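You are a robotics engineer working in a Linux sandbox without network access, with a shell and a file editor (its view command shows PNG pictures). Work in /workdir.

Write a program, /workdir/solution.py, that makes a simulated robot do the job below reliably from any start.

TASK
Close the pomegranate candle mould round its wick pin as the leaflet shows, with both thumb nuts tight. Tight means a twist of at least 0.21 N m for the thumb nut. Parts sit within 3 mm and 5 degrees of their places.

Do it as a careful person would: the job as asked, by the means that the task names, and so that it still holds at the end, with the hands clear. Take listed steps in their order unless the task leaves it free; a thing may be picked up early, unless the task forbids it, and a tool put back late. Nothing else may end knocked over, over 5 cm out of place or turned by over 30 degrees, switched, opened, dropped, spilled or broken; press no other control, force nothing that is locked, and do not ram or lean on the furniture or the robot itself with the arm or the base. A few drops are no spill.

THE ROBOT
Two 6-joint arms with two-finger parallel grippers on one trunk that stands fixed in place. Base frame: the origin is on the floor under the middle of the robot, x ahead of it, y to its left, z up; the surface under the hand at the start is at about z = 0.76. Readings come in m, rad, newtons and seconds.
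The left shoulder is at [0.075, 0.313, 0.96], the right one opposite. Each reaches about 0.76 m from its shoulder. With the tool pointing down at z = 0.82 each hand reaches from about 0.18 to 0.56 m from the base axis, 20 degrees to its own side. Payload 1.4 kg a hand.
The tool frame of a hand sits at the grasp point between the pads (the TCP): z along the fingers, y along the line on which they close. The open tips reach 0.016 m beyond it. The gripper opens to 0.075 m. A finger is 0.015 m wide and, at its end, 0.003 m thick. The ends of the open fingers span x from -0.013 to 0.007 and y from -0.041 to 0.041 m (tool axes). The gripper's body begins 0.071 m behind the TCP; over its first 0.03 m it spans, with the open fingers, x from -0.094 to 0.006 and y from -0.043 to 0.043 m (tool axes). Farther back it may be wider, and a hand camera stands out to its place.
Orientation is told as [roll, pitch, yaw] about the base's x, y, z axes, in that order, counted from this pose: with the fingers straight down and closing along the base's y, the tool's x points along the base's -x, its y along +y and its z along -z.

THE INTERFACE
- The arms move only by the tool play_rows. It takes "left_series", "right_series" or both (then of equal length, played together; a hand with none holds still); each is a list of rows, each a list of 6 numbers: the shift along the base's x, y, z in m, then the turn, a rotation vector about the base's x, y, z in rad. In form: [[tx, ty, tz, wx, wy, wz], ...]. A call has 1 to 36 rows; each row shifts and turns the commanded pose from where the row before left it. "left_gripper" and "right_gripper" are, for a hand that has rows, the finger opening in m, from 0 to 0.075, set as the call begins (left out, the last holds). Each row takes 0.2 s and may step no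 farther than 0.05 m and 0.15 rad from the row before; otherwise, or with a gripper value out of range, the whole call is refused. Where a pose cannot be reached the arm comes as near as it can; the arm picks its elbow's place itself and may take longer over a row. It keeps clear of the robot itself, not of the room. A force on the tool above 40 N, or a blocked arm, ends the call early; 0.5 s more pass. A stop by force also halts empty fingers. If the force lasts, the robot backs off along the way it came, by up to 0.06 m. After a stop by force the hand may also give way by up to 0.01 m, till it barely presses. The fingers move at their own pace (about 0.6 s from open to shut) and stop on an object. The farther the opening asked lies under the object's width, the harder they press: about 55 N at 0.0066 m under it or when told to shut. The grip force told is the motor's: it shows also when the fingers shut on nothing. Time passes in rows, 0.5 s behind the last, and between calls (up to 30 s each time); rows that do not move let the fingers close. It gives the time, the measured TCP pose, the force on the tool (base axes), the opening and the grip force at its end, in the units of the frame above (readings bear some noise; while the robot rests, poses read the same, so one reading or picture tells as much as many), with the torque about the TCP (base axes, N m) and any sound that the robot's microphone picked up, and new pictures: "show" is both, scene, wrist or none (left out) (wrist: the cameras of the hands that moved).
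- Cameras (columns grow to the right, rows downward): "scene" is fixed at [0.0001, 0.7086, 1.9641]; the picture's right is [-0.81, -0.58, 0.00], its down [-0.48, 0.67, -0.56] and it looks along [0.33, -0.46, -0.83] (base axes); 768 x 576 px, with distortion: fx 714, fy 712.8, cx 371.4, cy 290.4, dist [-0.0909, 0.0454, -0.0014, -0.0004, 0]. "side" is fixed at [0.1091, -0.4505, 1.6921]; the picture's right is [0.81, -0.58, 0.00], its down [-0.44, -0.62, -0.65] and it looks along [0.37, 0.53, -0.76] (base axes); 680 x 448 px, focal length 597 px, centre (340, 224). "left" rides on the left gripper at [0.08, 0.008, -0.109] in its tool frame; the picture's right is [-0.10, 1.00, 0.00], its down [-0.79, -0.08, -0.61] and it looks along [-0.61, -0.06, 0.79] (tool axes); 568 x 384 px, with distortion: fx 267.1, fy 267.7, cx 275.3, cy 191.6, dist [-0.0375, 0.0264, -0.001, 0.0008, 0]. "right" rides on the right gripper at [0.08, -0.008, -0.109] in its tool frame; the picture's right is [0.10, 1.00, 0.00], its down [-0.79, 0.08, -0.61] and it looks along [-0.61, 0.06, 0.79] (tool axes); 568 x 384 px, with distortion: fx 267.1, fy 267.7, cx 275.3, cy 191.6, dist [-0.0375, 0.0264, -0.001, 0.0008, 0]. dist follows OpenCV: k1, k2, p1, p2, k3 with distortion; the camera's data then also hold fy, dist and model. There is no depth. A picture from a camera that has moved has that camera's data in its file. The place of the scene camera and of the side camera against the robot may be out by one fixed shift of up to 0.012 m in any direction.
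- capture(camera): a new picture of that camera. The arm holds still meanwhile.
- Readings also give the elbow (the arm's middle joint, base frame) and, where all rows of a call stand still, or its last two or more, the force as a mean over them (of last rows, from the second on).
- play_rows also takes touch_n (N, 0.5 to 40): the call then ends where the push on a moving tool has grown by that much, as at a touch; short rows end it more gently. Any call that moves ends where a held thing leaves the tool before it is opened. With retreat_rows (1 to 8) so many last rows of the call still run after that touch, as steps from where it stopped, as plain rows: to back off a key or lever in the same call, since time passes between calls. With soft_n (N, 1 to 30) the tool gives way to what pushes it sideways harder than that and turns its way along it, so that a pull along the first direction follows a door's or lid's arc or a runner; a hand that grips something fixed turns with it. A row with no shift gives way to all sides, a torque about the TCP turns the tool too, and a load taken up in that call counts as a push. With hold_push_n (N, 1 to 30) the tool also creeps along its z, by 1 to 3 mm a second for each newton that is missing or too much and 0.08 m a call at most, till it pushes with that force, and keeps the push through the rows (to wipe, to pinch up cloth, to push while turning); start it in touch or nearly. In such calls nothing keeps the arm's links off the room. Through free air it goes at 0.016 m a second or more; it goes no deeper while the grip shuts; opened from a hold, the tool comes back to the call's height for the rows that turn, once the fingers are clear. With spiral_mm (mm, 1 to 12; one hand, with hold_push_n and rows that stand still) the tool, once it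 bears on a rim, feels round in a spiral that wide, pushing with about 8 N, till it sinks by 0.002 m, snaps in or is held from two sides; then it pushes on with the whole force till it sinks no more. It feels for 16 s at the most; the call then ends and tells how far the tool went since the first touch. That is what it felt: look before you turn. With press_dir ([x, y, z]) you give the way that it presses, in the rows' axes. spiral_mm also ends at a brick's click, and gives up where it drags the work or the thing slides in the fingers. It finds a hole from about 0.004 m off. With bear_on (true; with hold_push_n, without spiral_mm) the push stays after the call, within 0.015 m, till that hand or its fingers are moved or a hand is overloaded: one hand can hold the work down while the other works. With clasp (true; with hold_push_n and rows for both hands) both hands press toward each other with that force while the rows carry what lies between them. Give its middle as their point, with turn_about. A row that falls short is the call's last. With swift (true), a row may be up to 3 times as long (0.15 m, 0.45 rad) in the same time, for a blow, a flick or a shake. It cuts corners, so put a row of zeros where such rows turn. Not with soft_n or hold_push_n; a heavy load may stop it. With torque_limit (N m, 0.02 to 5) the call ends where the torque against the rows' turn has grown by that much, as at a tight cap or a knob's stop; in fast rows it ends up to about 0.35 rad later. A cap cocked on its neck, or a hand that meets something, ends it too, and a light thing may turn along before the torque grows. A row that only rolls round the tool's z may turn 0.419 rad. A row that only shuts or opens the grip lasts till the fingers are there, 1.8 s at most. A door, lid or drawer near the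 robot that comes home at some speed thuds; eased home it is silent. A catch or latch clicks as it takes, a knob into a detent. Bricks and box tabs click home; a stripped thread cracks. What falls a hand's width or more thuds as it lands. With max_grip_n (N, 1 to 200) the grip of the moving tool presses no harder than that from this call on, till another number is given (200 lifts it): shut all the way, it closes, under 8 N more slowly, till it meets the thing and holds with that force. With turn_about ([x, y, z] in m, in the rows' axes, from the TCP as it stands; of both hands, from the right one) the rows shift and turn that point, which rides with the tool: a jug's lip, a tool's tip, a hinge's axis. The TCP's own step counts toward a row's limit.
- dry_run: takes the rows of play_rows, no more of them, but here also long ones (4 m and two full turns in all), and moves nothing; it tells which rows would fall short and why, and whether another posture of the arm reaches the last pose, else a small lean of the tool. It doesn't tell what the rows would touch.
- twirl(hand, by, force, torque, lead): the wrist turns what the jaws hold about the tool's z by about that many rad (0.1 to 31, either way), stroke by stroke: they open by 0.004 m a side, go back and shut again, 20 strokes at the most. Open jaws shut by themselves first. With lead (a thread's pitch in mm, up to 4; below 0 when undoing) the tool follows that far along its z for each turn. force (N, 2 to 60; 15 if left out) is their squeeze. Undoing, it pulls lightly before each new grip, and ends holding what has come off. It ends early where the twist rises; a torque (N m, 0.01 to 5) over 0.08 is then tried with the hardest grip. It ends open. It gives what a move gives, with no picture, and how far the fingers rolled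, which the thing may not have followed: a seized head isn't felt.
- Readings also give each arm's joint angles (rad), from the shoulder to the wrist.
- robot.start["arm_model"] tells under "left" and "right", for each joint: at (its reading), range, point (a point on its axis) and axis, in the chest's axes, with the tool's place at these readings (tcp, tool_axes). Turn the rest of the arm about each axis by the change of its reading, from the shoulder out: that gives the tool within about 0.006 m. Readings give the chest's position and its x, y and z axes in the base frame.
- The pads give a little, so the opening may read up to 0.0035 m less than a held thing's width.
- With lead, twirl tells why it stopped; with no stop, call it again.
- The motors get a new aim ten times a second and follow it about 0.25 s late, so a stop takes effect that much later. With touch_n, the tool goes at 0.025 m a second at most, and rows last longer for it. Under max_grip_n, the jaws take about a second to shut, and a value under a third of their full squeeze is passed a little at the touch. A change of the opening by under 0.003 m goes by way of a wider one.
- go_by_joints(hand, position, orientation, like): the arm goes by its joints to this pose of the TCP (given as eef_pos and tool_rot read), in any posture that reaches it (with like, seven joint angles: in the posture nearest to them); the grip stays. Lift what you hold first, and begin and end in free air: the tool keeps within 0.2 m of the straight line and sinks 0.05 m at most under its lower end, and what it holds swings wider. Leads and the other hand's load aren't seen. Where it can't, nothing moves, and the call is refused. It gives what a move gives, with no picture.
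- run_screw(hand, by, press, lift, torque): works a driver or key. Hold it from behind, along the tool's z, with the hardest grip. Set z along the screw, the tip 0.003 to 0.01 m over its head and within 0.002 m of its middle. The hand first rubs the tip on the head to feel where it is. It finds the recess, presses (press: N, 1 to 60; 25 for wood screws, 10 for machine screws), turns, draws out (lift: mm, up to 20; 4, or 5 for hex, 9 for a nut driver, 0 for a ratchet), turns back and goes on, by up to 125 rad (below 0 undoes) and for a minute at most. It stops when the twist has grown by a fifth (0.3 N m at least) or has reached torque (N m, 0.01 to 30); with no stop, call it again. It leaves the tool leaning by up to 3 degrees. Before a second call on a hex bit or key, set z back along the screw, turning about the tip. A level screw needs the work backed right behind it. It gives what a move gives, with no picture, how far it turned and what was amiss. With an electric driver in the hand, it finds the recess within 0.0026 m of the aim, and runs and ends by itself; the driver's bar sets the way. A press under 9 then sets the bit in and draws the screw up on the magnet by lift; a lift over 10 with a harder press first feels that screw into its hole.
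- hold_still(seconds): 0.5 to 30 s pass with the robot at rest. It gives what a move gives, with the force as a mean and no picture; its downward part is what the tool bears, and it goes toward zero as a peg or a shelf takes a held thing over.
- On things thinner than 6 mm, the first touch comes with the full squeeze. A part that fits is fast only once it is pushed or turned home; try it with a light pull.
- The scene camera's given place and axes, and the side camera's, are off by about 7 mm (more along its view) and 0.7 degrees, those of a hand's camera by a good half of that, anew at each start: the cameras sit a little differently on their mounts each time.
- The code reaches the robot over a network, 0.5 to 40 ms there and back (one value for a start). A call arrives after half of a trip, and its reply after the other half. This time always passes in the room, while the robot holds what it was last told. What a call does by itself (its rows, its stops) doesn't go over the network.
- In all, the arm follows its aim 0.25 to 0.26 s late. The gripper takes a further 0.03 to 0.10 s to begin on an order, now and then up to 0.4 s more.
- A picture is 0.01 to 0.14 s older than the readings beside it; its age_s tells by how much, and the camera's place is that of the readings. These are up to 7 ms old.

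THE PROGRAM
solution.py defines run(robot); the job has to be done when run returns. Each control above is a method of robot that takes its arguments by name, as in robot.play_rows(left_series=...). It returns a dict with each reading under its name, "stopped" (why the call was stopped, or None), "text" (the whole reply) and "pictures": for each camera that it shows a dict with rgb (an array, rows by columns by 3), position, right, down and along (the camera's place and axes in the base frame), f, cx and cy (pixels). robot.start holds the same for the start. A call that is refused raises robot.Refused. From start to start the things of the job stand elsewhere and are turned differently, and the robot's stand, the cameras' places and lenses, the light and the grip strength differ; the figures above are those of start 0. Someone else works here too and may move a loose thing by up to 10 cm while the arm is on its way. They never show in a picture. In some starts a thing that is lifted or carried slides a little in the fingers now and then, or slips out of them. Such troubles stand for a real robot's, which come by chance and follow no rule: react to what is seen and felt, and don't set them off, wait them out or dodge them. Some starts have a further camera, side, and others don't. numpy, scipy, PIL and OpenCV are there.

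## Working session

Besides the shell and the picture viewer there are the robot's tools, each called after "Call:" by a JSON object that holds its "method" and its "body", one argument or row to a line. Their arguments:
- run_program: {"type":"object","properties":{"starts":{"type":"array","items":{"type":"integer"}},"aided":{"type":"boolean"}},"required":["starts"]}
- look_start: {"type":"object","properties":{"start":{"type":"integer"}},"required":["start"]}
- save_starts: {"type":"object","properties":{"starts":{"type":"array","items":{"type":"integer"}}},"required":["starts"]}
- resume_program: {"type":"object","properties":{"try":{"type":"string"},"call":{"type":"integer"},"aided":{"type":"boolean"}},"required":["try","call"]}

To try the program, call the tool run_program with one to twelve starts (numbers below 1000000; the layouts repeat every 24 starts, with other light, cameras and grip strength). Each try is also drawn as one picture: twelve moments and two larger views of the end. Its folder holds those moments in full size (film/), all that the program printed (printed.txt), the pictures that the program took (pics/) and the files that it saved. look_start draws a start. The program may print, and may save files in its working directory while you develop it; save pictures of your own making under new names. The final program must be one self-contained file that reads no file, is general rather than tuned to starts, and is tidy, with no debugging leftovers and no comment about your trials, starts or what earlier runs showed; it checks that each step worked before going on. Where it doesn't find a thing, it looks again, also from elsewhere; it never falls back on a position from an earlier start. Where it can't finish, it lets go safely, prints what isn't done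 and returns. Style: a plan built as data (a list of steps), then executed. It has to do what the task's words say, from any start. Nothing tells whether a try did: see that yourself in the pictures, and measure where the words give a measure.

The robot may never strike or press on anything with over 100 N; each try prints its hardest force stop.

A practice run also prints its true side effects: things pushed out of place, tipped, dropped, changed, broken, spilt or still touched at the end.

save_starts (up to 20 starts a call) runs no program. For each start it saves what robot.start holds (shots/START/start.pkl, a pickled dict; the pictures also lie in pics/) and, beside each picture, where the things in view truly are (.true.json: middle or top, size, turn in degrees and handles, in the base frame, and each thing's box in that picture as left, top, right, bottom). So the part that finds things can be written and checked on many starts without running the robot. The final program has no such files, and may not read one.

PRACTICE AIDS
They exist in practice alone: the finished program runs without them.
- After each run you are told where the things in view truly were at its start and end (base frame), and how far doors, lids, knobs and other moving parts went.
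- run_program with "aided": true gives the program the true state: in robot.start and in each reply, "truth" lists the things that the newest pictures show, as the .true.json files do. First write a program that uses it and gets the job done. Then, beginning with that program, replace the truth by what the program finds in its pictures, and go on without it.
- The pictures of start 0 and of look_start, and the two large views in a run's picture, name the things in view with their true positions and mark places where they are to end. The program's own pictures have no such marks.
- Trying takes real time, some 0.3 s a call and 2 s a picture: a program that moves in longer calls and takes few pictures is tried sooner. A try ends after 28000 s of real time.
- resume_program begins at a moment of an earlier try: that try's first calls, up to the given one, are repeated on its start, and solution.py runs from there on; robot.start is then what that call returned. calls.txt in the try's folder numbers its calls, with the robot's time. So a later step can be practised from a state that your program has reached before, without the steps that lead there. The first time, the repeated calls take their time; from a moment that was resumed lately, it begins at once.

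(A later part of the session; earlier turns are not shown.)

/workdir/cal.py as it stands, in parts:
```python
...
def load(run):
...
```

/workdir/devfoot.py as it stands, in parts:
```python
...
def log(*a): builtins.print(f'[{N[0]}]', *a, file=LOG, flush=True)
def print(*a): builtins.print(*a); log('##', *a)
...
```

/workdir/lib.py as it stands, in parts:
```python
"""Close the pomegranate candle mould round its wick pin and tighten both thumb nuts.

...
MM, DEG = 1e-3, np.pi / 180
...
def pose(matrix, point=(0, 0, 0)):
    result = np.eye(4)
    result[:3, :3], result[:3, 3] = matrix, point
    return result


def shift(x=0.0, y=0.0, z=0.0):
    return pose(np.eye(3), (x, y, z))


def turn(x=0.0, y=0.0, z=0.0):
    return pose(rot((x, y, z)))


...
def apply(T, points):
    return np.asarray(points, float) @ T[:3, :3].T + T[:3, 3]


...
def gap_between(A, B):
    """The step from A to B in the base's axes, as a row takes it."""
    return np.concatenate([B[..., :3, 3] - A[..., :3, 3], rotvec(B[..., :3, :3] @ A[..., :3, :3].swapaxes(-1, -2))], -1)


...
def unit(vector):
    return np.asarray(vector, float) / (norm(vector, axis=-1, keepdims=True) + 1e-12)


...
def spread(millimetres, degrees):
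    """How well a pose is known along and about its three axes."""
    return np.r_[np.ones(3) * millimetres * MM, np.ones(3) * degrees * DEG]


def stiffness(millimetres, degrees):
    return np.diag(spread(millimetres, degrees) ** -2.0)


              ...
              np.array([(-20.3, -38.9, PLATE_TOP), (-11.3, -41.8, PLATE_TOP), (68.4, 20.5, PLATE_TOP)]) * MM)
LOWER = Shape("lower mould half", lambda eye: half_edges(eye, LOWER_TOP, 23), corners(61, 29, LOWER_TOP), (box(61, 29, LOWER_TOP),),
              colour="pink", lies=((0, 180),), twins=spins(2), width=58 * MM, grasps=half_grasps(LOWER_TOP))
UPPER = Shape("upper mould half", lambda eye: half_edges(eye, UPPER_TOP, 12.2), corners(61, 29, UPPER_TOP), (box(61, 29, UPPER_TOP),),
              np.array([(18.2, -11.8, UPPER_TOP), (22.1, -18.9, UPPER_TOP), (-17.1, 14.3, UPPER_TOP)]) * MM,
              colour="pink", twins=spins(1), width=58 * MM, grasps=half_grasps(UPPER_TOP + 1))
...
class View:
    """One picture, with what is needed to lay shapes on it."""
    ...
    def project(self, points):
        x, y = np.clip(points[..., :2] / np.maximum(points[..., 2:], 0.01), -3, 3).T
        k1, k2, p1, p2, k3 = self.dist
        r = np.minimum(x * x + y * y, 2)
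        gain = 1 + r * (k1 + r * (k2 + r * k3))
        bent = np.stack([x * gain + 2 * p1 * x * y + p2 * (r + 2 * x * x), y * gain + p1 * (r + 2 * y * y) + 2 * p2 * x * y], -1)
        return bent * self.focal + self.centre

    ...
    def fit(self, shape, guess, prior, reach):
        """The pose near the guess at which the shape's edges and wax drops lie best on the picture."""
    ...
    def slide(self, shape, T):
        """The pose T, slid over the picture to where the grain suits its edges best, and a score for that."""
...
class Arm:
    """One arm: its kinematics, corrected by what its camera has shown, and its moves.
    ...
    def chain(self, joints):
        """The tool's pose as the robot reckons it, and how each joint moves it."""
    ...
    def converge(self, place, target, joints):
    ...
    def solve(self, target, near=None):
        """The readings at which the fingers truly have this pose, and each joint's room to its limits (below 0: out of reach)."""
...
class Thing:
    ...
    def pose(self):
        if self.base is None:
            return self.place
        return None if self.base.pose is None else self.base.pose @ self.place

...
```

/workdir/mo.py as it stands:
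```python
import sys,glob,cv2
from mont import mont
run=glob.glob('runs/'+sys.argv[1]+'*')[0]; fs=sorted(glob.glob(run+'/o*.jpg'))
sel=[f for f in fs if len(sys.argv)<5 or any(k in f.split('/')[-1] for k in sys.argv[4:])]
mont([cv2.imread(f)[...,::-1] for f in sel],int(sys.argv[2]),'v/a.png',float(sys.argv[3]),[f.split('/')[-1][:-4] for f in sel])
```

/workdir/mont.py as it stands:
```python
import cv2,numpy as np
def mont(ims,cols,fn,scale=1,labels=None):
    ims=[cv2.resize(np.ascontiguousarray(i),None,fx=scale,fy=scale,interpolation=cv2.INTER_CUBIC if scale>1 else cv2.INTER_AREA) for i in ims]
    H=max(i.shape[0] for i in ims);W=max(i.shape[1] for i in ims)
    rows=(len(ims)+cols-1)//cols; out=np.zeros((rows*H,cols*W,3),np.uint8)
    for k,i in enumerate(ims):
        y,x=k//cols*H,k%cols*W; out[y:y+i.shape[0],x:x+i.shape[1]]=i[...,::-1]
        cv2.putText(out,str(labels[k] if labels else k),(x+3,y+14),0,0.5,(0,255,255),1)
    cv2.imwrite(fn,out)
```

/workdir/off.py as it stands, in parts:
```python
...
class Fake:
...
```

```bash
cd /workdir; cat > p1.py <<'EOF'
import pickle,glob,sys,cv2
from lib import *
from mont import mont
ims=[];labs=[]
for s in (8,14,15,17,20,22):
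    fs=sorted(glob.glob(f'runs/023_start{s}/v*.pkl'))[-4:]
    for f in fs:
        d=pickle.load(open(f,'rb')); o=cv2.imread(f.replace('/v','/o').replace('.pkl','.jpg'))[...,::-1]
        H,W=o.shape[:2]; ims.append(o[H//2-330:H//2-30,W//2-170:W//2+130]); labs.append(f[9:])
    print(s,[t for t in d['truth'] if t['name'] in('wick pin','lower mould half')])
mont(ims,6,'v/a.png',1,labs)
EOF
python3 p1.py
```

```text
8 [{'name': 'lower mould half', 'centre': [0.455, -0.052, 0.791], 'size': [0.122, 0.058, 0.034], 'yaw': -64.0, 'tilt': 0, 'foot_top_z': [0.774, 0.808]}, {'name': 'wick pin', 'centre': [0.455, -0.055, 0.818], 'size': [0.003, 0.003, 0.085], 'yaw': -73.0, 'tilt': 5, 'foot_top_z': [0.776, 0.861]}]
14 [{'name': 'lower mould half', 'centre': [0.459, -0.086, 0.791], 'size': [0.122, 0.058, 0.034], 'yaw': -82.0, 'tilt': 0, 'foot_top_z': [0.774, 0.808]}, {'name': 'wick pin', 'centre': [0.457, -0.083, 0.818], 'size': [0.003, 0.003, 0.085], 'yaw': -172.0, 'tilt': 5, 'foot_top_z': [0.776, 0.861]}]
15 [{'name': 'lower mould half', 'centre': [0.442, -0.026, 0.791], 'size': [0.122, 0.058, 0.034], 'yaw': -85.0, 'tilt': 0, 'foot_top_z': [0.774, 0.808]}, {'name': 'wick pin', 'centre': [0.443, -0.028, 0.818], 'size': [0.003, 0.003, 0.085], 'yaw': -121.0, 'tilt': 5, 'foot_top_z': [0.776, 0.861]}]
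17 [{'name': 'lower mould half', 'centre': [0.449, 0.038, 0.791], 'size': [0.122, 0.058, 0.034], 'yaw': -117.0, 'tilt': 0, 'foot_top_z': [0.774, 0.808]}, {'name': 'wick pin', 'centre': [0.451, 0.041, 0.818], 'size': [0.003, 0.003, 0.085], 'yaw': -126.0, 'tilt': 5, 'foot_top_z': [0.776, 0.861]}]
20 [{'name': 'lower mould half', 'centre': [0.427, -0.078, 0.791], 'size': [0.122, 0.058, 0.034], 'yaw': 78.0, 'tilt': 0, 'foot_top_z': [0.774, 0.808]}, {'name': 'wick pin', 'centre': [0.424, -0.08, 0.818], 'size': [0.003, 0.003, 0.085], 'yaw': -109.0, 'tilt': 5, 'foot_top_z': [0.776, 0.861]}]
22 [{'name': 'lower mould half', 'centre': [0.453, -0.119, 0.791], 'size': [0.122, 0.058, 0.034], 'yaw': 116.0, 'tilt': 0, 'foot_top_z': [0.774, 0.808]}, {'name': 'wick pin', 'centre': [0.455, -0.117, 0.818], 'size': [0.003, 0.003, 0.085], 'yaw': -66.0, 'tilt': 4, 'foot_top_z': [0.776, 0.861]}]
```

View /workdir/v/a.png

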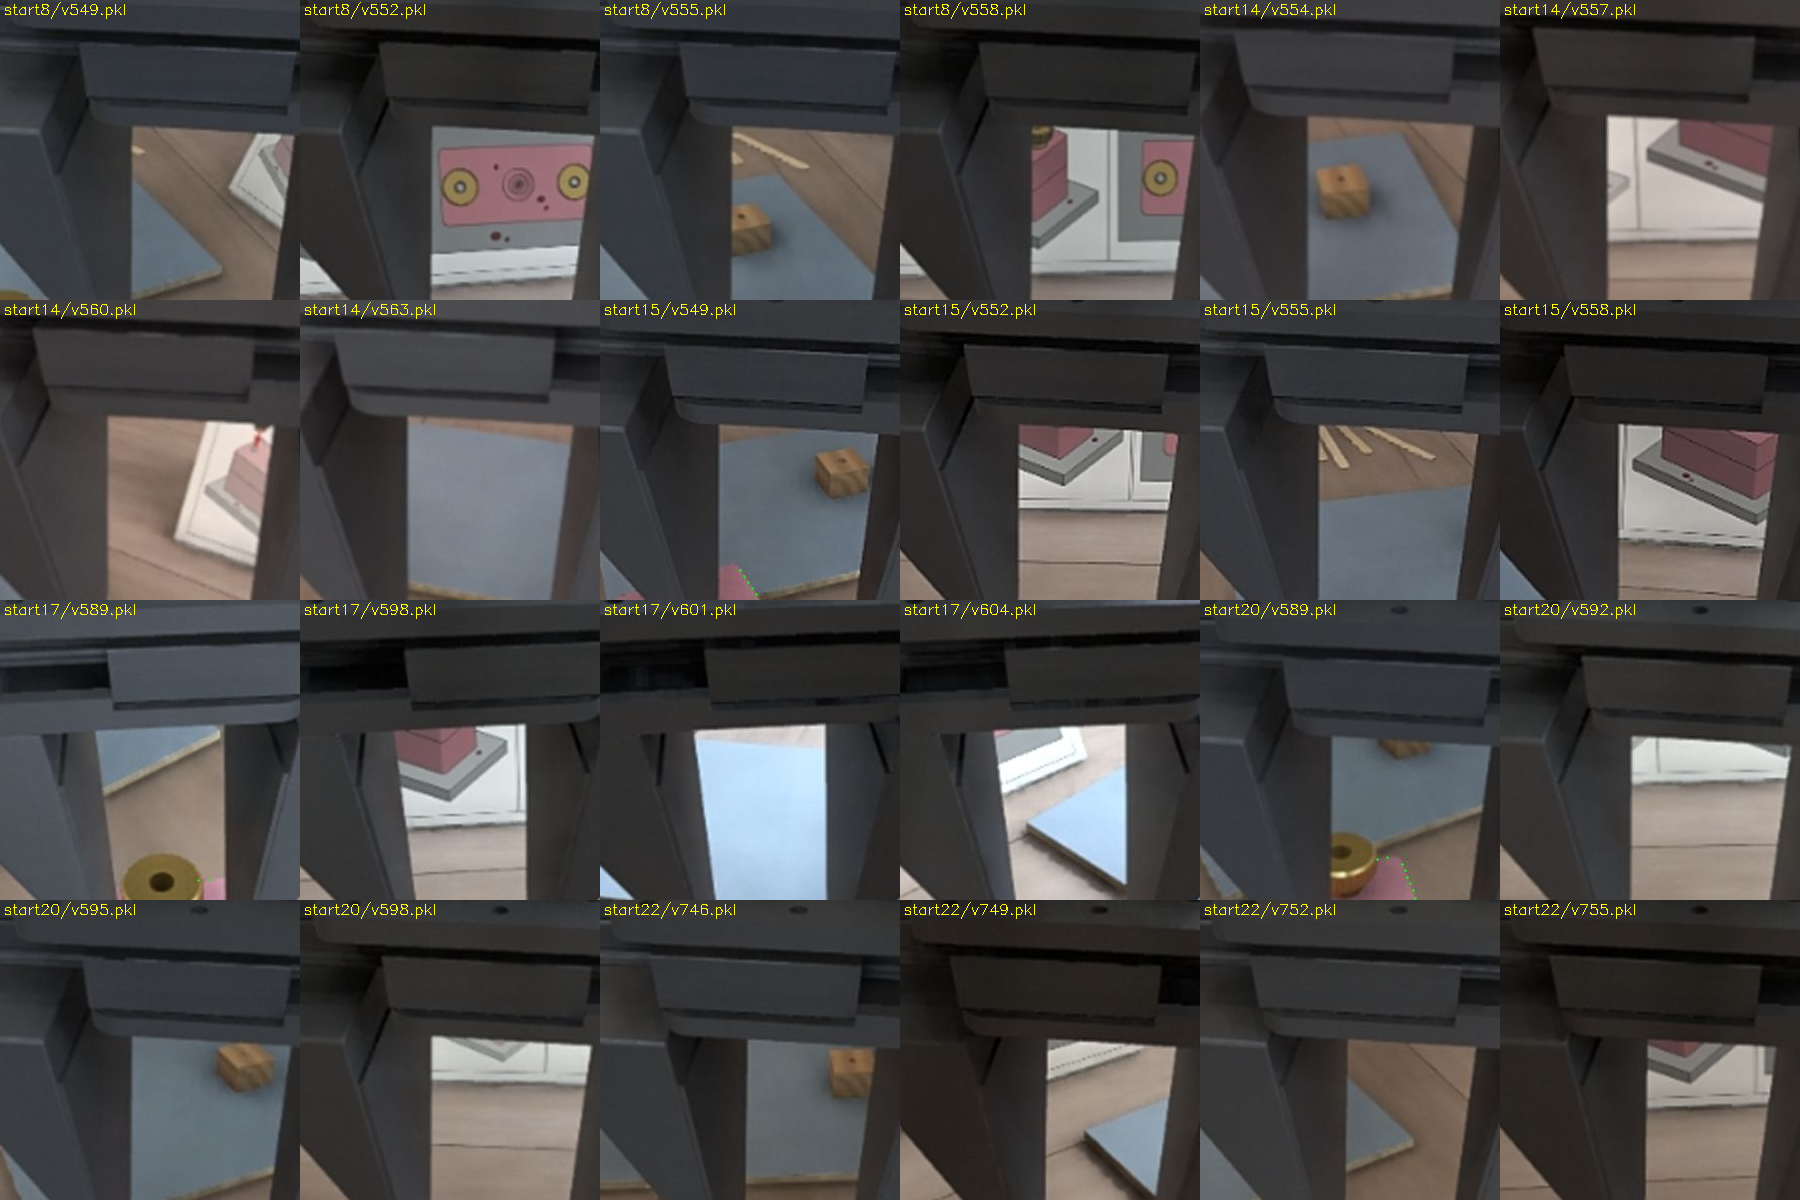

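```bash
cd /workdir; cat > p1.py <<'EOF'
import pickle,glob,sys,cv2
from lib import *
from mont import mont
ims=[];labs=[]
for s in (8,14,15,17,20,22):
    fs=sorted(glob.glob(f'runs/023_start{s}/v*.pkl'))[-3:]
    for f in fs:
        d=pickle.load(open(f,'rb')); o=cv2.imread(f.replace('/v','/o').replace('.pkl','.jpg'))[...,::-1]
        H,W=o.shape[:2]; ims.append(cv2.resize(o[H//2+20:H//2+220,W//2-90:W//2+110],None,fx=1.5,fy=1.5)); labs.append(f[9:])
mont(ims,6,'v/a.png',1,labs)
EOF
python3 p1.py
```

```text
(no output)
```

View /workdir/v/a.png

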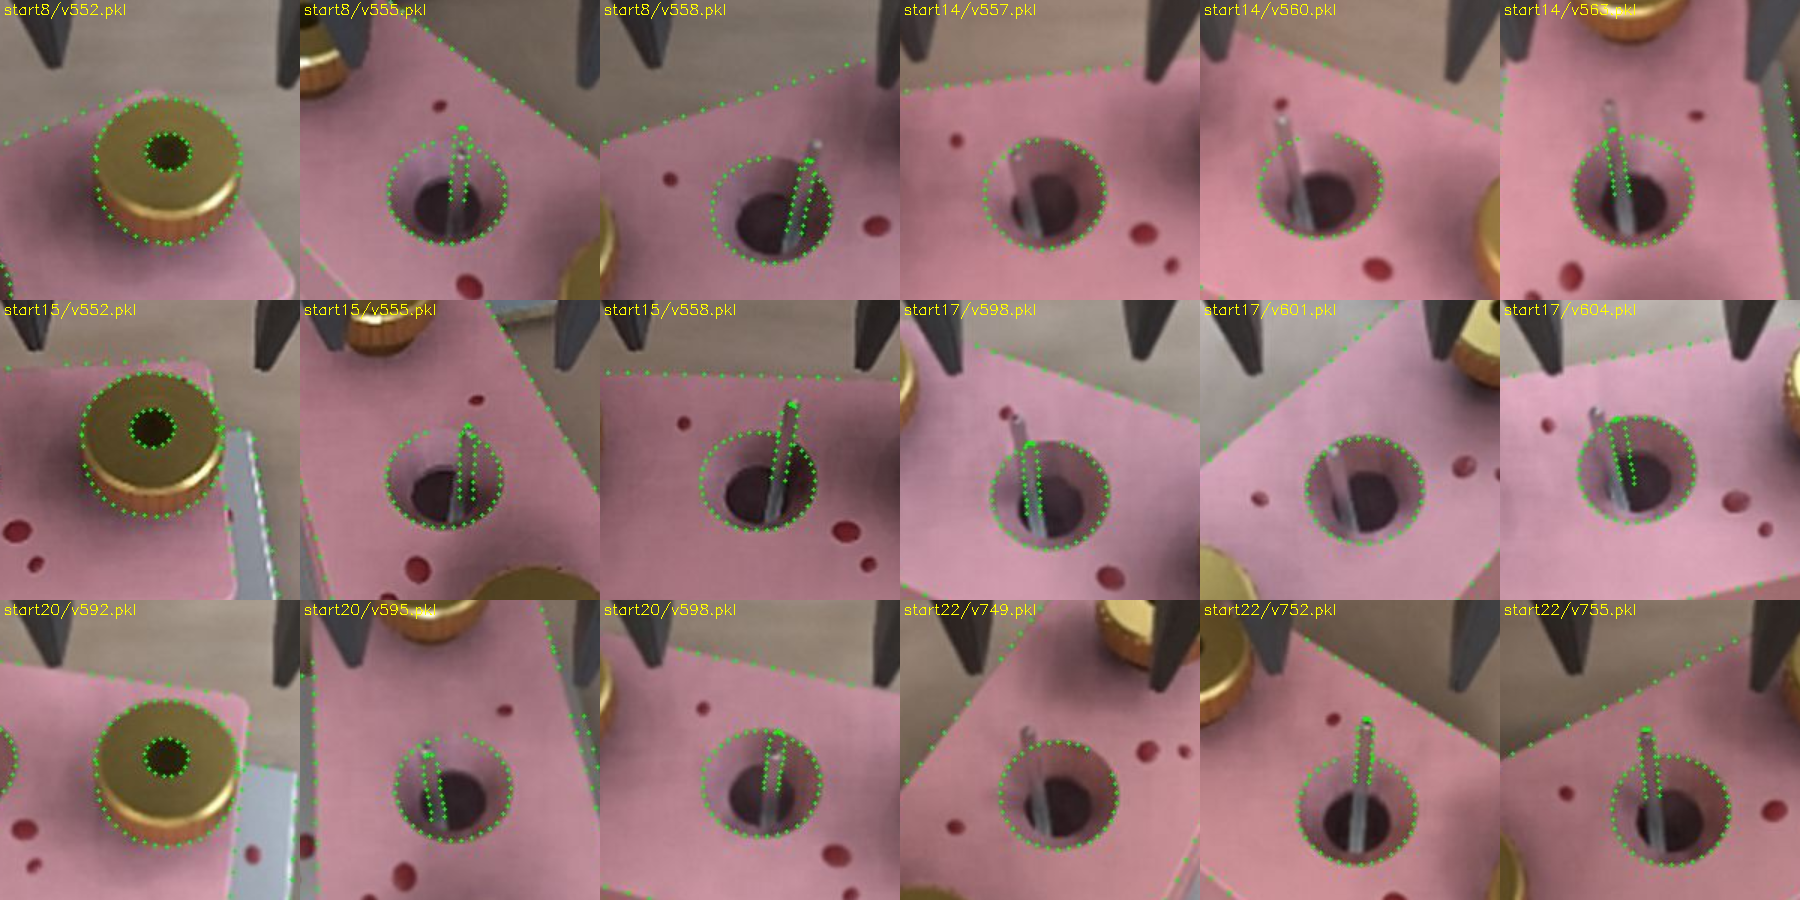

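```bash
cd /workdir; cat > p2.py <<'EOF'
import pickle,glob,sys,cv2,re
from lib import *
np.set_printoptions(precision=2,suppress=True,linewidth=200)
def groups(run):
    "views of each pin confirm"
    out=[];cur=[]
    for l in open(run+'/log.txt'):
        m=re.match(r'\[(\d+)\]\s+(.*)',l)
        if not m: continue
        n,t=int(m[1]),m[2]
        if t.startswith(('line','== STEP','confirm')):
            if t.startswith('confirm wick pin') and cur: out.append(cur)
            cur=[]
        elif t.startswith('look'): cur.append(n)
    return out
def seat_in(run,n):
    d=pickle.load(open(f'{run}/v{n:03d}.pkl','rb')); v=View(d['p']); v.camera=d['cam']; v.hidden=d['hidden']
    tr={t['name']:t for t in d['truth']}
    if 'lower mould half' not in tr or 'wick pin' not in tr or 'mould clamp plate' not in tr: return None
    closed='upper mould half' in tr and tr['upper mould half']['centre'][2]>.81
    t=tr['upper mould half' if closed else 'lower mould half']; sh=UPPER if closed else LOWER
    G=shift(*t['centre'][:2],.808 if closed else .774)@turn(z=t['yaw']*DEG)
    f=max([v.fit(sh,v.slide(sh,inv(v.camera)@shift(x,y)@G)[1],stiffness(10,3),7) for x in(-.012,0,.012) for y in (-.012,0,.012)],key=lambda f:f.match)
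    f=v.fit(sh,f.pose,stiffness(3,.5),2)
    S=f.pose@shift(z=(2-34*closed)*MM)@turn(z=-t['yaw']*DEG)
    return v,S,closed,(np.array(tr['wick pin']['centre'])-tr['lower mould half']['centre'])[:2]/MM,tr['wick pin']['tilt'],f.match
if __name__=='__main__':
    data=[]
    for run in sorted(glob.glob('runs/023*'))+sorted(glob.glob('runs/022*')):
        for g in groups(run):
            r=[seat_in(run,n) for n in g]; r=[x for x in r if x]
            if len(r)>=2: data.append((run[5:],g,r))
    pickle.dump(data,open('/tmp/pin.pkl','wb')); print(len(data))
EOF
python3 p2.py
cat > p3.py <<'EOF'
from p2 import *
data=pickle.load(open('/tmp/pin.pkl','rb'))
LE=np.mgrid[-26:27,-26:27].reshape(2,-1).T*0.25*DEG
def ridge(v,S,lo=44,side=2.6):
    h=np.arange(lo,84,1.)*MM
    P=np.concatenate([LE[:,None]*(h[:,None]-0.005),np.broadcast_to(h[:,None],(len(LE),len(h),1))],2)
    eye=inv(S)[:3,3]; s=unit([-eye[1],eye[0],0])*MM
    def col(k): 
        px=np.float32(v.project(apply(S,(P+k*s).reshape(-1,3)))).reshape(len(LE),len(h),2)
        return cv2.remap(v.smooth,px,None,cv2.INTER_CUBIC)
    a,c,b=col(-side),(col(-.7)+col(.7))/2,col(side)
    d=np.sqrt(np.maximum(((c-a)*(c-b)).sum(2),0))
    return (d/(d+15)).mean(1)
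errs=[]
for name,g,r in data:
    sc=np.array([ridge(x[0],x[1]) for x in r]); 
    def best(s): return LE[s.argmax()]/DEG
    b=best(sc.mean(0)); b2=best(sc[:2].mean(0))
    print(name,g[0],len(r),'closed' if r[0][2] else 'open  ','true',r[0][4],r[0][3]/37.5/DEG,'est %.1f'%norm(b),b,'two %.1f'%norm(b2),b2,'score',sc[:,sc.mean(0).argmax()],'med %.2f'%np.median(sc))
EOF
python3 p3.py
```

```text
bash:  4325 Killed                     python3 p2.py
Traceback (most recent call last):
  File "/workdir/p3.py", line 2, in <module>
    data=pickle.load(open('/tmp/pin.pkl','rb'))
EOFError: Ran out of input
```

```bash
cd /workdir; free -m | head -2; sed -i 's/^    return v,S,closed/    v.slopes=v.grains=v.colours=v.rgb=v.known=None; v.smooth=v.smooth.astype(np.uint8) if False else v.smooth\n    return v,S,closed/' p2.py; python3 p2.py; python3 p3.py
```

```text
               total        used        free      shared  buff/cache   available
Mem:            3984         446        1928          13        1836        3538
59
023_start12 143 2 open   true 3 [-1.53  3.06] est 3.0 [-2.    2.25] two 3.0 [-2.    2.25] score [0.78 0.84] med 0.16
023_start12 561 5 closed true 5 [-4.58  3.06] est 4.9 [-4.25  2.5 ] two 4.4 [-4.25 -1.  ] score [0.79 0.37 0.57 0.78 0.72] med 0.20
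023_start12 588 2 closed true 3 [-1.53 -1.53] est 3.4 [-2.   -2.75] two 3.4 [-2.   -2.75] score [0.75 0.8 ] med 0.26
023_start14 164 2 open   true 3 [-3.06  3.06] est 3.4 [-1.5  3. ] two 3.4 [-1.5  3. ] score [0.79 0.78] med 0.11
023_start14 539 5 closed true 5 [-3.06  4.58] est 4.6 [-3.25  3.25] two 6.7 [-2.5   6.25] score [0.72 0.28 0.52 0.79 0.68] med 0.21
023_start14 554 4 closed true 5 [-3.06  4.58] est 4.6 [-3.5  3. ] two 6.8 [-2.75  6.25] score [0.68 0.33 0.55 0.81] med 0.20
023_start15 145 2 open   true 2 [ 1.53 -1.53] est 2.5 [ 1.75 -1.75] two 2.5 [ 1.75 -1.75] score [0.75 0.7 ] med 0.18
023_start15 555 2 closed true 5 [ 1.53 -3.06] est 4.9 [ 2.  -4.5] two 4.9 [ 2.  -4.5] score [0.62 0.78] med 0.16
023_start17 143 2 open   true 4 [-1.53  4.58] est 3.5 [-0.5  3.5] two 3.5 [-0.5  3.5] score [0.68 0.79] med 0.12
023_start17 577 3 closed true 5 [3.06 4.58] est 4.9 [2.5  4.25] two 5.1 [2.5 4.5] score [0.56 0.68 0.19] med 0.13
023_start17 598 3 closed true 5 [3.06 4.58] est 5.0 [3. 4.] two 4.9 [2.75 4.  ] score [0.53 0.72 0.41] med 0.15
023_start18 162 2 open   true 3 [-1.53  1.53] est 3.2 [-1.25  3.  ] two 3.2 [-1.25  3.  ] score [0.49 0.71] med 0.13
023_start18 550 3 closed true 5 [1.53 4.58] est 4.6 [0.75 4.5 ] two 4.3 [0.5  4.25] score [0.6  0.62 0.4 ] med 0.17
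023_start20 204 2 open   true 2 [-3.06  1.53] est 2.4 [-2.25  0.75] two 2.4 [-2.25  0.75] score [0.79 0.84] med 0.15
023_start20 595 2 closed true 5 [-4.58 -3.06] est 4.7 [-4.25 -2.  ] two 4.7 [-4.25 -2.  ] score [0.57 0.71] med 0.19
023_start21 156 2 open   true 5 [-4.58 -1.53] est 4.0 [-3.75 -1.5 ] two 4.0 [-3.75 -1.5 ] score [0.26 0.76] med 0.13
023_start21 174 2 open   true 2 [0.   3.06] est 2.5 [0.5 2.5] two 2.5 [0.5 2.5] score [0.63 0.75] med 0.08
023_start21 583 2 closed true 5 [-1.53  4.58] est 6.8 [-3.25  6.  ] two 6.8 [-3.25  6.  ] score [0.46 0.73] med 0.22
023_start22 186 2 open   true 2 [3.06 0.  ] est 2.2 [ 1.75 -1.25] two 2.2 [ 1.75 -1.25] score [0.63 0.81] med 0.21
023_start22 686 3 closed true 5 [ 3.06 -3.06] est 3.8 [ 3.   -2.25] two 3.6 [ 2.75 -2.25] score [0.68 0.62 0.67] med 0.22
023_start22 707 5 closed true 4 [3.06 3.06] est 4.4 [3.   3.25] two 4.3 [2.75 3.25] score [0.83 0.7  0.78 0.82 0.44] med 0.24
023_start22 722 5 closed true 4 [3.06 3.06] est 4.3 [2.75 3.25] two 4.3 [2.5 3.5] score [0.8  0.67 0.78 0.81 0.52] med 0.24
023_start22 737 5 closed true 4 [3.06 3.06] est 4.6 [3.  3.5] two 4.6 [3.  3.5] score [0.83 0.7  0.75 0.81 0.47] med 0.24
023_start22 752 2 closed true 4 [3.06 3.06] est 4.3 [2.75 3.25] two 4.3 [2.75 3.25] score [0.84 0.68] med 0.22
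023_start23 165 2 open   true 4 [-3.06 -3.06] est 3.6 [-2.25 -2.75] two 3.6 [-2.25 -2.75] score [0.56 0.77] med 0.11
023_start23 691 4 closed true 0 [0. 0.] est 0.7 [-0.5 -0.5] two 0.8 [-0.25 -0.75] score [0.56 0.74 0.76 0.77] med 0.29
023_start23 715 5 closed true 3 [3.06 1.53] est 2.9 [2.5 1.5] two 3.1 [2.75 1.5 ] score [0.61 0.7  0.61 0.6  0.74] med 0.24
023_start23 730 3 closed true 3 [3.06 1.53] est 2.9 [2.5 1.5] two 2.9 [2.5 1.5] score [0.62 0.68 0.6 ] med 0.22
023_start23 751 2 closed true 4 [4.58 1.53] est 4.5 [4.5  0.25] two 4.5 [4.5  0.25] score [0.63 0.72] med 0.25
023_start8 144 2 open   true 4 [-3.06  0.  ] est 3.8 [-3.75 -0.25] two 3.8 [-3.75 -0.25] score [0.77 0.82] med 0.14
023_start8 163 2 open   true 3 [ 1.53 -3.06] est 2.8 [ 0.5  -2.75] two 2.8 [ 0.5  -2.75] score [0.63 0.76] med 0.13
023_start8 555 2 closed true 5 [ 0.   -4.58] est 5.2 [ 0.   -5.25] two 5.2 [ 0.   -5.25] score [0.62 0.68] med 0.19
023_start9 162 2 open   true 3 [-3.06  0.  ] est 3.0 [-3.    0.25] two 3.0 [-3.    0.25] score [0.71 0.76] med 0.10
022_start1 174 2 open   true 4 [-4.58  1.53] est 4.0 [-3.5  2. ] two 4.0 [-3.5  2. ] score [0.6  0.75] med 0.11
022_start1 193 2 open   true 1 [ 0.   -1.53] est 1.7 [ 0.75 -1.5 ] two 1.7 [ 0.75 -1.5 ] score [0.6  0.64] med 0.10
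022_start11 175 2 open   true 2 [-1.53  1.53] est 2.4 [-1.25  2.  ] two 2.4 [-1.25  2.  ] score [0.82 0.85] med 0.17
022_start13 174 2 open   true 0 [ 0.   -1.53] est 0.7 [0.5 0.5] two 0.7 [0.5 0.5] score [0.38 0.72] med 0.15
022_start13 597 2 closed true 5 [-3.06  4.58] est 1.8 [-1.75  0.  ] two 1.8 [-1.75  0.  ] score [0.32 0.72] med 0.19
022_start13 615 2 closed true 3 [-3.06  0.  ] est 5.8 [-5.75 -0.5 ] two 5.8 [-5.75 -0.5 ] score [0.75 0.66] med 0.25
022_start16 163 2 open   true 2 [3.06 0.  ] est 2.5 [ 2.5 -0.5] two 2.5 [ 2.5 -0.5] score [0.7  0.82] med 0.15
022_start19 143 2 open   true 2 [ 1.53 -3.06] est 2.7 [ 1.75 -2.  ] two 2.7 [ 1.75 -2.  ] score [0.74 0.8 ] med 0.15
022_start19 538 2 closed true 5 [4.58 0.  ] est 4.3 [4.25 0.5 ] two 4.3 [4.25 0.5 ] score [0.73 0.64] med 0.16
022_start19 557 2 closed true 4 [-1.53 -4.58] est 3.4 [-1.5 -3. ] two 3.4 [-1.5 -3. ] score [0.69 0.71] med 0.17
022_start2 171 2 open   true 5 [ 4.58 -1.53] est 4.6 [ 4.5 -1. ] two 4.6 [ 4.5 -1. ] score [0.68 0.78] med 0.12
022_start3 142 2 open   true 4 [-4.58 -1.53] est 4.0 [-3.5 -2. ] two 4.0 [-3.5 -2. ] score [0.66 0.73] med 0.10
022_start3 161 2 open   true 3 [0.   3.06] est 2.9 [1.   2.75] two 2.9 [1.   2.75] score [0.65 0.73] med 0.05
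022_start3 625 3 closed true 5 [-1.53 -4.58] est 4.5 [-0.25 -4.5 ] two 4.8 [-0.5  -4.75] score [0.73 0.59 0.65] med 0.18
022_start5 142 3 open   true 5 [-3.06 -3.06] est 4.4 [-3.25 -3.  ] two 4.6 [-3.5 -3. ] score [0.69 0.73 0.74] med 0.14
022_start5 163 2 open   true 2 [0.   1.53] est 1.8 [0.   1.75] two 1.8 [0.   1.75] score [0.67 0.77] med 0.08
022_start5 648 4 closed true 5 [ 4.58 -1.53] est 4.8 [ 3.5  -3.25] two 5.0 [ 3.75 -3.25] score [0.63 0.75 0.75 0.66] med 0.25
022_start5 672 2 closed true 5 [ 4.58 -1.53] est 4.5 [ 4. -2.] two 4.5 [ 4. -2.] score [0.62 0.75] med 0.24
022_start6 275 2 open   true 5 [-4.58 -1.53] est 4.1 [-3.75 -1.75] two 4.1 [-3.75 -1.75] score [0.81 0.76] med 0.18
022_start6 293 2 open   true 4 [0.   4.58] est 4.0 [0.25 4.  ] two 4.0 [0.25 4.  ] score [0.66 0.81] med 0.08
022_start7 142 2 open   true 2 [184.87 359.05] est 5.6 [2.5 5. ] two 5.6 [2.5 5. ] score [0.84 0.4 ] med 0.16
022_start7 181 2 open   true 5 [-4.58 -1.53] est 4.5 [-4.25 -1.5 ] two 4.5 [-4.25 -1.5 ] score [0.8  0.78] med 0.13
022_start7 200 5 open   true 3 [ 0.   -3.06] est 2.7 [ 1.  -2.5] two 2.2 [ 1. -2.] score [0.57 0.77 0.67 0.69 0.79] med 0.15
022_start7 215 5 open   true 3 [ 0.   -3.06] est 2.5 [ 1.   -2.25] two 2.6 [ 0.75 -2.5 ] score [0.5  0.78 0.6  0.51 0.8 ] med 0.13
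022_start7 230 3 open   true 3 [ 0.   -3.06] est 7.0 [6.5 2.5] two 7.0 [6.5 2.5] score [0.39 0.7  0.52] med 0.14
022_start7 255 5 open   true 3 [ 0.   -3.06] est 7.9 [-6.5  4.5] two 2.9 [ 1.   -2.75] score [0.   0.87 0.83 0.84 0.69] med 0.08
```

```bash
cd /workdir; sed -n 80,85p runs/023_start28/calls.txt | cut -c1-400; python3 mo.py 023_start28 3 0.55 o072 o075 o078 o088 o091 o111; python3 - <<'EOF'
import pickle
for n in (72,78,88,91,111,121,147):
    d=pickle.load(open(f'/workdir/runs/023_start28/v{n:03d}.pkl','rb')); print(n,[t for t in d['truth'] if t['name'] in('lower mould half','lower mould board')])
EOF
```

```text
80 138.0 s play_rows
81 138.7 s play_rows
82 140.2 s play_rows
83 141.3 s play_rows
84 142.3 s play_rows
85 145.0 s play_rows
72 [{'name': 'lower mould half', 'centre': [0.633, 0.243, 0.786], 'size': [0.122, 0.058, 0.034], 'yaw': -86.0, 'tilt': 0, 'foot_top_z': [0.769, 0.803]}, {'name': 'lower mould board', 'centre': [0.508, 0.276, 0.775], 'size': [0.2, 0.26, 0.031], 'yaw': -91.0, 'tilt': 0, 'foot_top_z': [0.76, 0.791]}]
78 [{'name': 'lower mould half', 'centre': [0.633, 0.243, 0.786], 'size': [0.122, 0.058, 0.034], 'yaw': -86.0, 'tilt': 0, 'foot_top_z': [0.769, 0.803]}, {'name': 'lower mould board', 'centre': [0.508, 0.276, 0.775], 'size': [0.2, 0.26, 0.031], 'yaw': -91.0, 'tilt': 0, 'foot_top_z': [0.76, 0.791]}]
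88 [{'name': 'lower mould half', 'centre': [0.635, 0.243, 0.786], 'size': [0.122, 0.058, 0.034], 'yaw': -83.0, 'tilt': 0, 'foot_top_z': [0.769, 0.803]}, {'name': 'lower mould board', 'centre': [0.508, 0.276, 0.775], 'size': [0.2, 0.26, 0.031], 'yaw': -91.0, 'tilt': 0, 'foot_top_z': [0.76, 0.791]}]
91 [{'name': 'lower mould half', 'centre': [0.635, 0.243, 0.786], 'size': [0.122, 0.058, 0.034], 'yaw': -83.0, 'tilt': 0, 'foot_top_z': [0.769, 0.803]}, {'name': 'lower mould board', 'centre': [0.508, 0.276, 0.775], 'size': [0.2, 0.26, 0.031], 'yaw': -91.0, 'tilt': 0, 'foot_top_z': [0.76, 0.791]}]
111 [{'name': 'lower mould half', 'centre': [0.635, 0.243, 0.786], 'size': [0.122, 0.058, 0.034], 'yaw': -83.0, 'tilt': 0, 'foot_top_z': [0.769, 0.803]}, {'name': 'lower mould board', 'centre': [0.508, 0.276, 0.775], 'size': [0.2, 0.26, 0.031], 'yaw': -91.0, 'tilt': 0, 'foot_top_z': [0.76, 0.791]}]
121 [{'name': 'lower mould half', 'centre': [0.636, 0.243, 0.786], 'size': [0.122, 0.058, 0.034], 'yaw': -83.0, 'tilt': 0, 'foot_top_z': [0.769, 0.803]}, {'name': 'lower mould board', 'centre': [0.509, 0.276, 0.775], 'size': [0.2, 0.26, 0.031], 'yaw': -91.0, 'tilt': 0, 'foot_top_z': [0.76, 0.791]}]
147 [{'name': 'lower mould half', 'centre': [0.641, 0.244, 0.786], 'size': [0.122, 0.058, 0.034], 'yaw': -82.0, 'tilt': 14, 'foot_top_z': [0.76, 0.812]}, {'name': 'lower mould board', 'centre': [0.509, 0.276, 0.775], 'size': [0.2, 0.26, 0.031], 'yaw': -91.0, 'tilt': 0, 'foot_top_z': [0.76, 0.791]}]
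```

View /workdir/v/a.png

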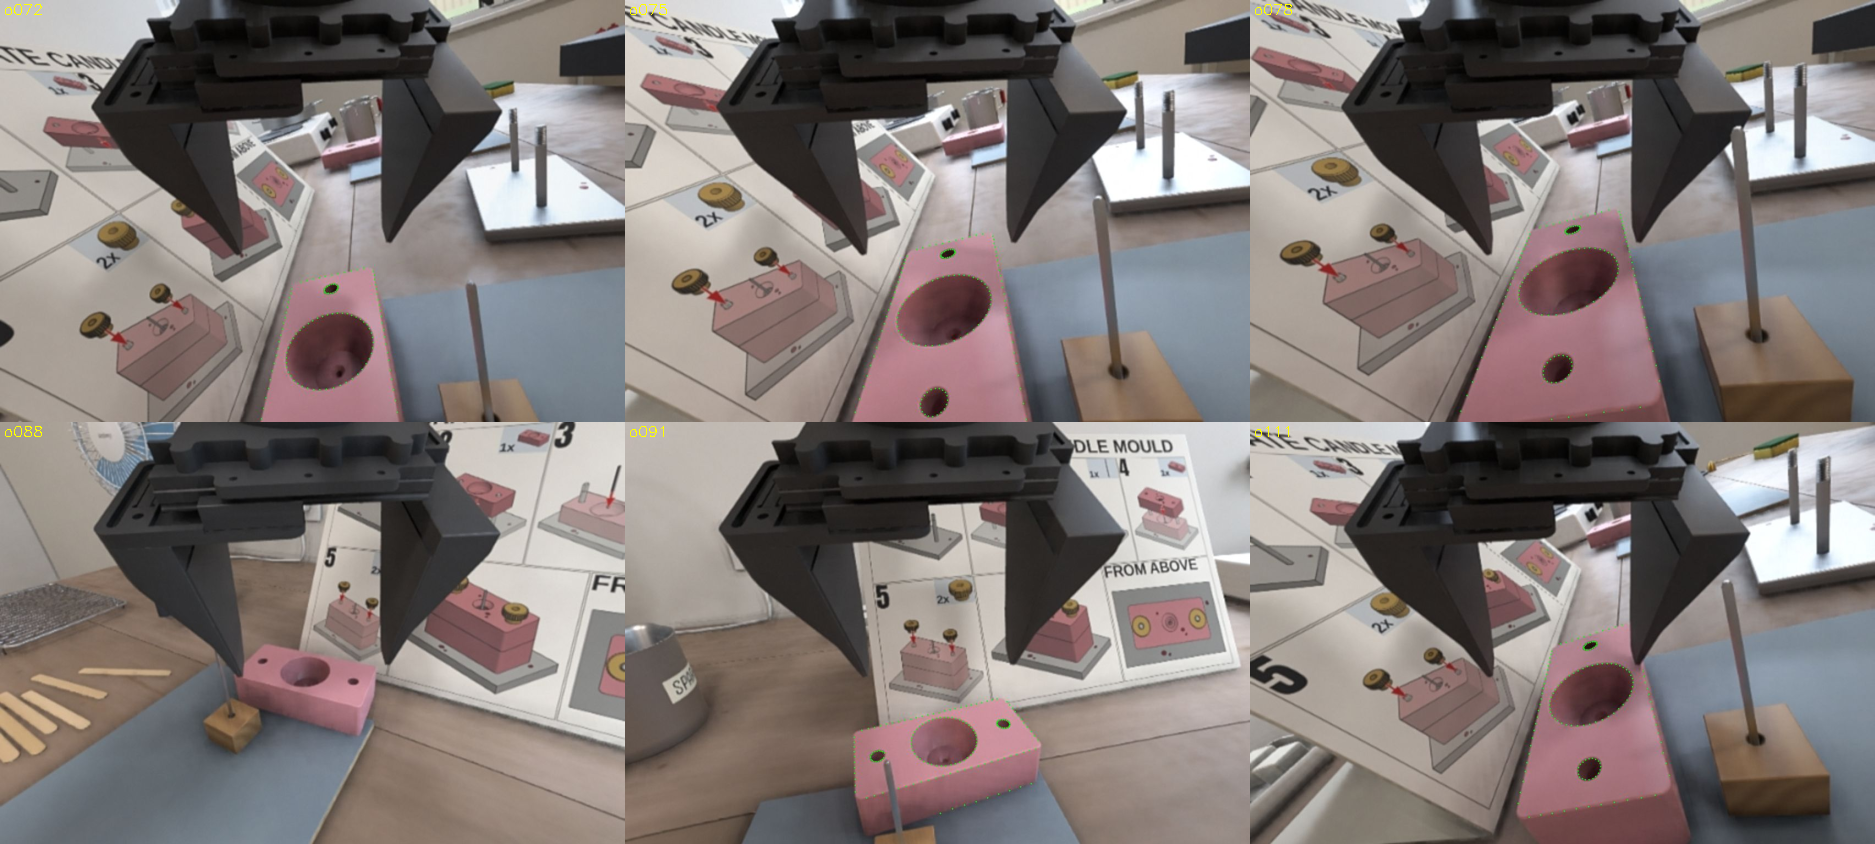

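```bash
cd /workdir; cat > q1.py <<'EOF'
import pickle
from lib import *
from off import Fake
np.set_printoptions(precision=1,suppress=True,linewidth=200)
arm=Arm(Fake(4),'left')
for n in (72,75,78,88,91,94,98,105,108,111,127,131,135):
    d=pickle.load(open(f'runs/023_start28/v{n:03d}.pkl','rb')); v=View(d['p']); rd=v.camera.copy(); v.hidden=d['hidden']
    t=[t for t in d['truth'] if t['name']=='lower mould half'][0]
    G=shift(*t['centre'][:2],.769)@turn(z=t['yaw']*DEG)
    f=max([v.fit(LOWER,v.slide(LOWER,inv(d['cam'])@shift(x,y)@G)[1],stiffness(10,3),7) for x in(0,.012,.024) for y in (-.016,0)],key=lambda f:f.match)
    f=v.fit(LOWER,f.pose,stiffness(3,3),2)
    true=G@inv(f.pose); T=rd@inv(arm.lens)
    q=arm.converge(lambda q: arm.chain(q)[0],T,arm.solve(T)[0])[0]
    print(n,'%.2f'%f.match,'read',T[:3,3]/MM,'true-read',gap_between(T,true@inv(arm.lens))/spread(1,1),'q',q/DEG,'age %.2f'%d['p']['age_s'])
print(arm.limits/DEG)
EOF
python3 q1.py
```

```text
72 0.83 read [639.  222.8 859.4] true-read [-21.3   6.1   7.7  -1.5  -1.7   4.2] q [  4.3  67.3  29.7  64.1  64.2 -76.8] age 0.02
75 0.77 read [645.1 222.7 832.5] true-read [-24.3   6.2   7.5  -1.6  -1.5   4.2] q [  4.2  71.6  27.1  62.8  64.2 -77.1] age 0.02
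78 0.77 read [649.5 221.4 815.4] true-read [-24.    6.8   8.   -1.7  -1.6   4.2] q [  4.3  73.5  27.4  60.3  64.2 -77.1] age 0.04
88 0.79 read [558.9 188.  890. ] true-read [ -7.8 -10.8  10.5  -2.6  -4.7   4.6] q [ 14.6  57.7  38.7  71.7 105.9  41. ] age 0.03
91 0.79 read [611.6 250.9 884.8] true-read [-12.9  -8.   11.9  -2.3  -3.4   4.9] q [ 5.2 57.3 42.3 55.9 89.2 -5.1] age 0.04
94 0.83 read [642.9 224.4 857.2] true-read [-24.6   5.    7.2  -1.6  -1.7   4.4] q [  4.2  69.1  26.6  64.6  64.6 -74.5] age 0.01
98 0.78 read [649.4 223.1 830.3] true-read [-31.6   7.7   5.3  -1.6  -1.6   4.6] q [  4.4  75.2  20.5  65.2  65.2 -74.4] age 0.02
105 0.84 read [654.2 241.2 854.2] true-read [-29.1   5.    5.9  -1.9  -1.9   4.6] q [  4.3  71.   23.5  64.2  71.  -75. ] age 0.03
108 0.81 read [652.9 240.1 838.6] true-read [-18.8   5.7   8.4  -2.3  -1.8   4.7] q [  4.5  64.6  40.2  52.2  71.2 -75. ] age 0.04
111 0.78 read [646.  241.8 823.7] true-read [-15.8   4.5  12.6  -2.1  -2.    4.7] q [  4.3  61.5  49.8  45.3  71.  -75.1] age 0.02
127 0.82 read [641.2 224.9 845.7] true-read [-21.6   5.4   8.3  -1.7  -1.6   4.3] q [  4.6  69.   29.   63.   66.3 -74.2] age 0.02
131 0.78 read [651.4 221.6 833.5] true-read [-24.7   5.    7.2  -1.9  -1.7   4.2] q [  4.6  72.   26.4  61.1  65.4 -74.1] age 0.04
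135 0.78 read [650.  222.1 815.1] true-read [-20.8   4.3   8.5  -1.9  -1.8   4.1] q [  4.5  71.3  31.8  56.8  65.4 -74.1] age 0.03
[[-145.7  -85.7    7.7  -85.7    4.3 -115.7]
 [ 170.7  115.7  172.7   85.7  175.7  115.7]]
```

```bash
cd /workdir; cat > solution.py <<'EOF'
import pickle, numpy as np
def run(robot):
    out=[]
    def note(r):
        p=robot.capture(camera='left')
        out.append((dict((k,v) for k,v in r.items() if k!='pictures'),p['pictures']['left'],p.get('truth')))
        print(r['left_eef_pos'],r['left_tool_rot'],r['left_joint angles'],r['left_wrist_force'],r['left_elbow'], r['text'][:0])
    note(robot.hold_still(seconds=1))
    for dx in [-.015]*3+[.008]*8:
        robot.play_rows(left_series=[[dx/4,0,0,0,0,0]]*4); note(robot.hold_still(seconds=1))
    pickle.dump(out,open('out.pkl','wb'))
EOF
```

```text
(no output)
```

Call:
{"method": "resume_program", "body": {
  "try": "023_start28",
  "call": 71,
  "aided": true
}}

```text
start 28: the program ran to its end; ended at 163 s after 35 calls; force stops 0; side effects: none; picture: runs/024_start28/film.png
truly, at the start (base frame, m): mould clamp plate middle [0.451, 0.046, 0.803], turned -101.0 degrees; lower mould half middle [0.633, 0.243, 0.786], turned -86.0 degrees; wick pin middle [0.569, 0.276, 0.815], turned -91.0 degrees; upper mould half middle [0.641, -0.263, 0.784], turned -8.0 degrees; thumb nut middle [0.536, -0.359, 0.769], turned 51.0 degrees; thumb nut middle [0.517, -0.13, 0.778], turned -111.0 degrees; craft stick middle [0.47, 0.485, 0.761], turned -92.0 degrees; upper mould board middle [0.516, -0.223, 0.764], turned -90.0 degrees; craft stick middle [0.483, 0.474, 0.761], turned -92.0 degrees; craft stick middle [0.497, 0.491, 0.761], turned -90.0 degrees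; craft stick middle [0.512, 0.469, 0.761], turned -88.0 degrees; craft stick middle [0.537, 0.497, 0.761], turned -81.0 degrees; lower mould board middle [0.508, 0.276, 0.775], turned -91.0 degrees; craft stick middle [0.582, 0.465, 0.761], turned -66.0 degrees; kitchen scale middle [0.25, 0.83, 0.769], turned -90.0 degrees
truly, at the end (base frame, m): mould clamp plate middle [0.451, 0.046, 0.803], turned -101.0 degrees; lower mould half middle [0.633, 0.243, 0.786], turned -86.0 degrees; wick pin middle [0.569, 0.276, 0.815], turned -91.0 degrees; upper mould half middle [0.641, -0.263, 0.784], turned -8.0 degrees; thumb nut middle [0.536, -0.359, 0.769], turned 51.0 degrees; thumb nut middle [0.517, -0.13, 0.778], turned -111.0 degrees; lower mould board middle [0.508, 0.276, 0.775], turned -91.0 degrees; mould leaflet middle [0.798, 0.086, 0.893], turned -88.0 degrees; craft stick middle [0.582, 0.465, 0.761], turned -66.0 degrees; craft stick middle [0.512, 0.469, 0.761], turned -88.0 degrees; craft stick middle [0.537, 0.497, 0.761], turned -81.0 degrees; craft stick middle [0.483, 0.474, 0.761], turned -92.0 degrees; steel wax pitcher middle [0.727, 0.506, 0.808], turned 10.0 degrees; sponge middle [0.225, -0.63, 0.776]; craft stick middle [0.497, 0.491, 0.761], turned -90.0 degrees; craft stick middle [0.47, 0.485, 0.761], turned -92.0 degrees
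truly, parts that move: left hot plate heat dial turns from 210 (shut) to 0 (open) degrees: 210 at the start, 210 to 210 on the way, 210 at the end
[0.6386, 0.2221, 0.8598] [0.255, -0.494, -1.555] [0.077, 1.175, 0.0, 0.517, 1.121, 1.122, -1.339] [-1.0, -0.5, 1.0] [0.3207, 0.2799, 1.0633] 
[0.6262, 0.2227, 0.8561] [0.262, -0.495, -1.56] [0.077, 1.038, 0.0, 0.796, 0.969, 1.122, -1.339] [-1.2, -0.2, -1.2] [0.3045, 0.2814, 1.0939] 
[0.6112, 0.2217, 0.8558] [0.26, -0.492, -1.562] [0.082, 0.949, 0.0, 0.962, 0.895, 1.124, -1.339] [4.6, 0.6, 1.0] [0.2925, 0.2811, 1.1136] 
[0.5949, 0.2217, 0.8553] [0.255, -0.492, -1.562] [0.084, 0.869, 0.0, 1.112, 0.831, 1.124, -1.339] [3.4, -0.6, -0.4] [0.2794, 0.2784, 1.1299] 
[0.603, 0.2221, 0.859] [0.269, -0.492, -1.567] [0.082, 0.894, 0.0, 1.056, 0.848, 1.124, -1.339] [-3.8, 0.4, -0.6] [0.2838, 0.2826, 1.1265] 
[0.6109, 0.2214, 0.8582] [0.269, -0.492, -1.567] [0.082, 0.937, 0.0, 0.979, 0.883, 1.124, -1.339] [-3.2, -0.3, -0.3] [0.2912, 0.2817, 1.1156] 
[0.6198, 0.2215, 0.8592] [0.269, -0.492, -1.566] [0.08, 0.99, 0.0, 0.876, 0.934, 1.124, -1.339] [-3.4, 0.3, -0.8] [0.3017, 0.2795, 1.1058] 
[0.6292, 0.2211, 0.8588] [0.267, -0.492, -1.565] [0.08, 1.056, 0.0, 0.754, 0.991, 1.124, -1.339] [-3.2, 1.0, -0.8] [0.3075, 0.28, 1.0932] 
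[0.6359, 0.2211, 0.859] [0.265, -0.492, -1.564] [0.079, 1.117, 0.0, 0.632, 1.052, 1.124, -1.339] [-1.7, 0.4, 0.7] [0.3189, 0.279, 1.0761] 
[0.64, 0.2217, 0.8531] [0.244, -0.49, -1.552] [0.077, 1.213, 0.0, 0.461, 1.145, 1.124, -1.339] [5.6, -0.6, -0.9] [0.3268, 0.2807, 1.0515] 
[0.6484, 0.2212, 0.8585] [0.274, -0.494, -1.564] [0.077, 1.293, 0.0, 0.286, 1.213, 1.124, -1.337] [-2.0, 0.1, 0.9] [0.3332, 0.2787, 1.0338] 
[0.6447, 0.2212, 0.8532] [0.251, -0.49, -1.553] [0.079, 1.299, 0.0, 0.293, 1.222, 1.126, -1.337] [1.3, -0.9, -1.5] [0.3297, 0.2783, 1.0309]
```

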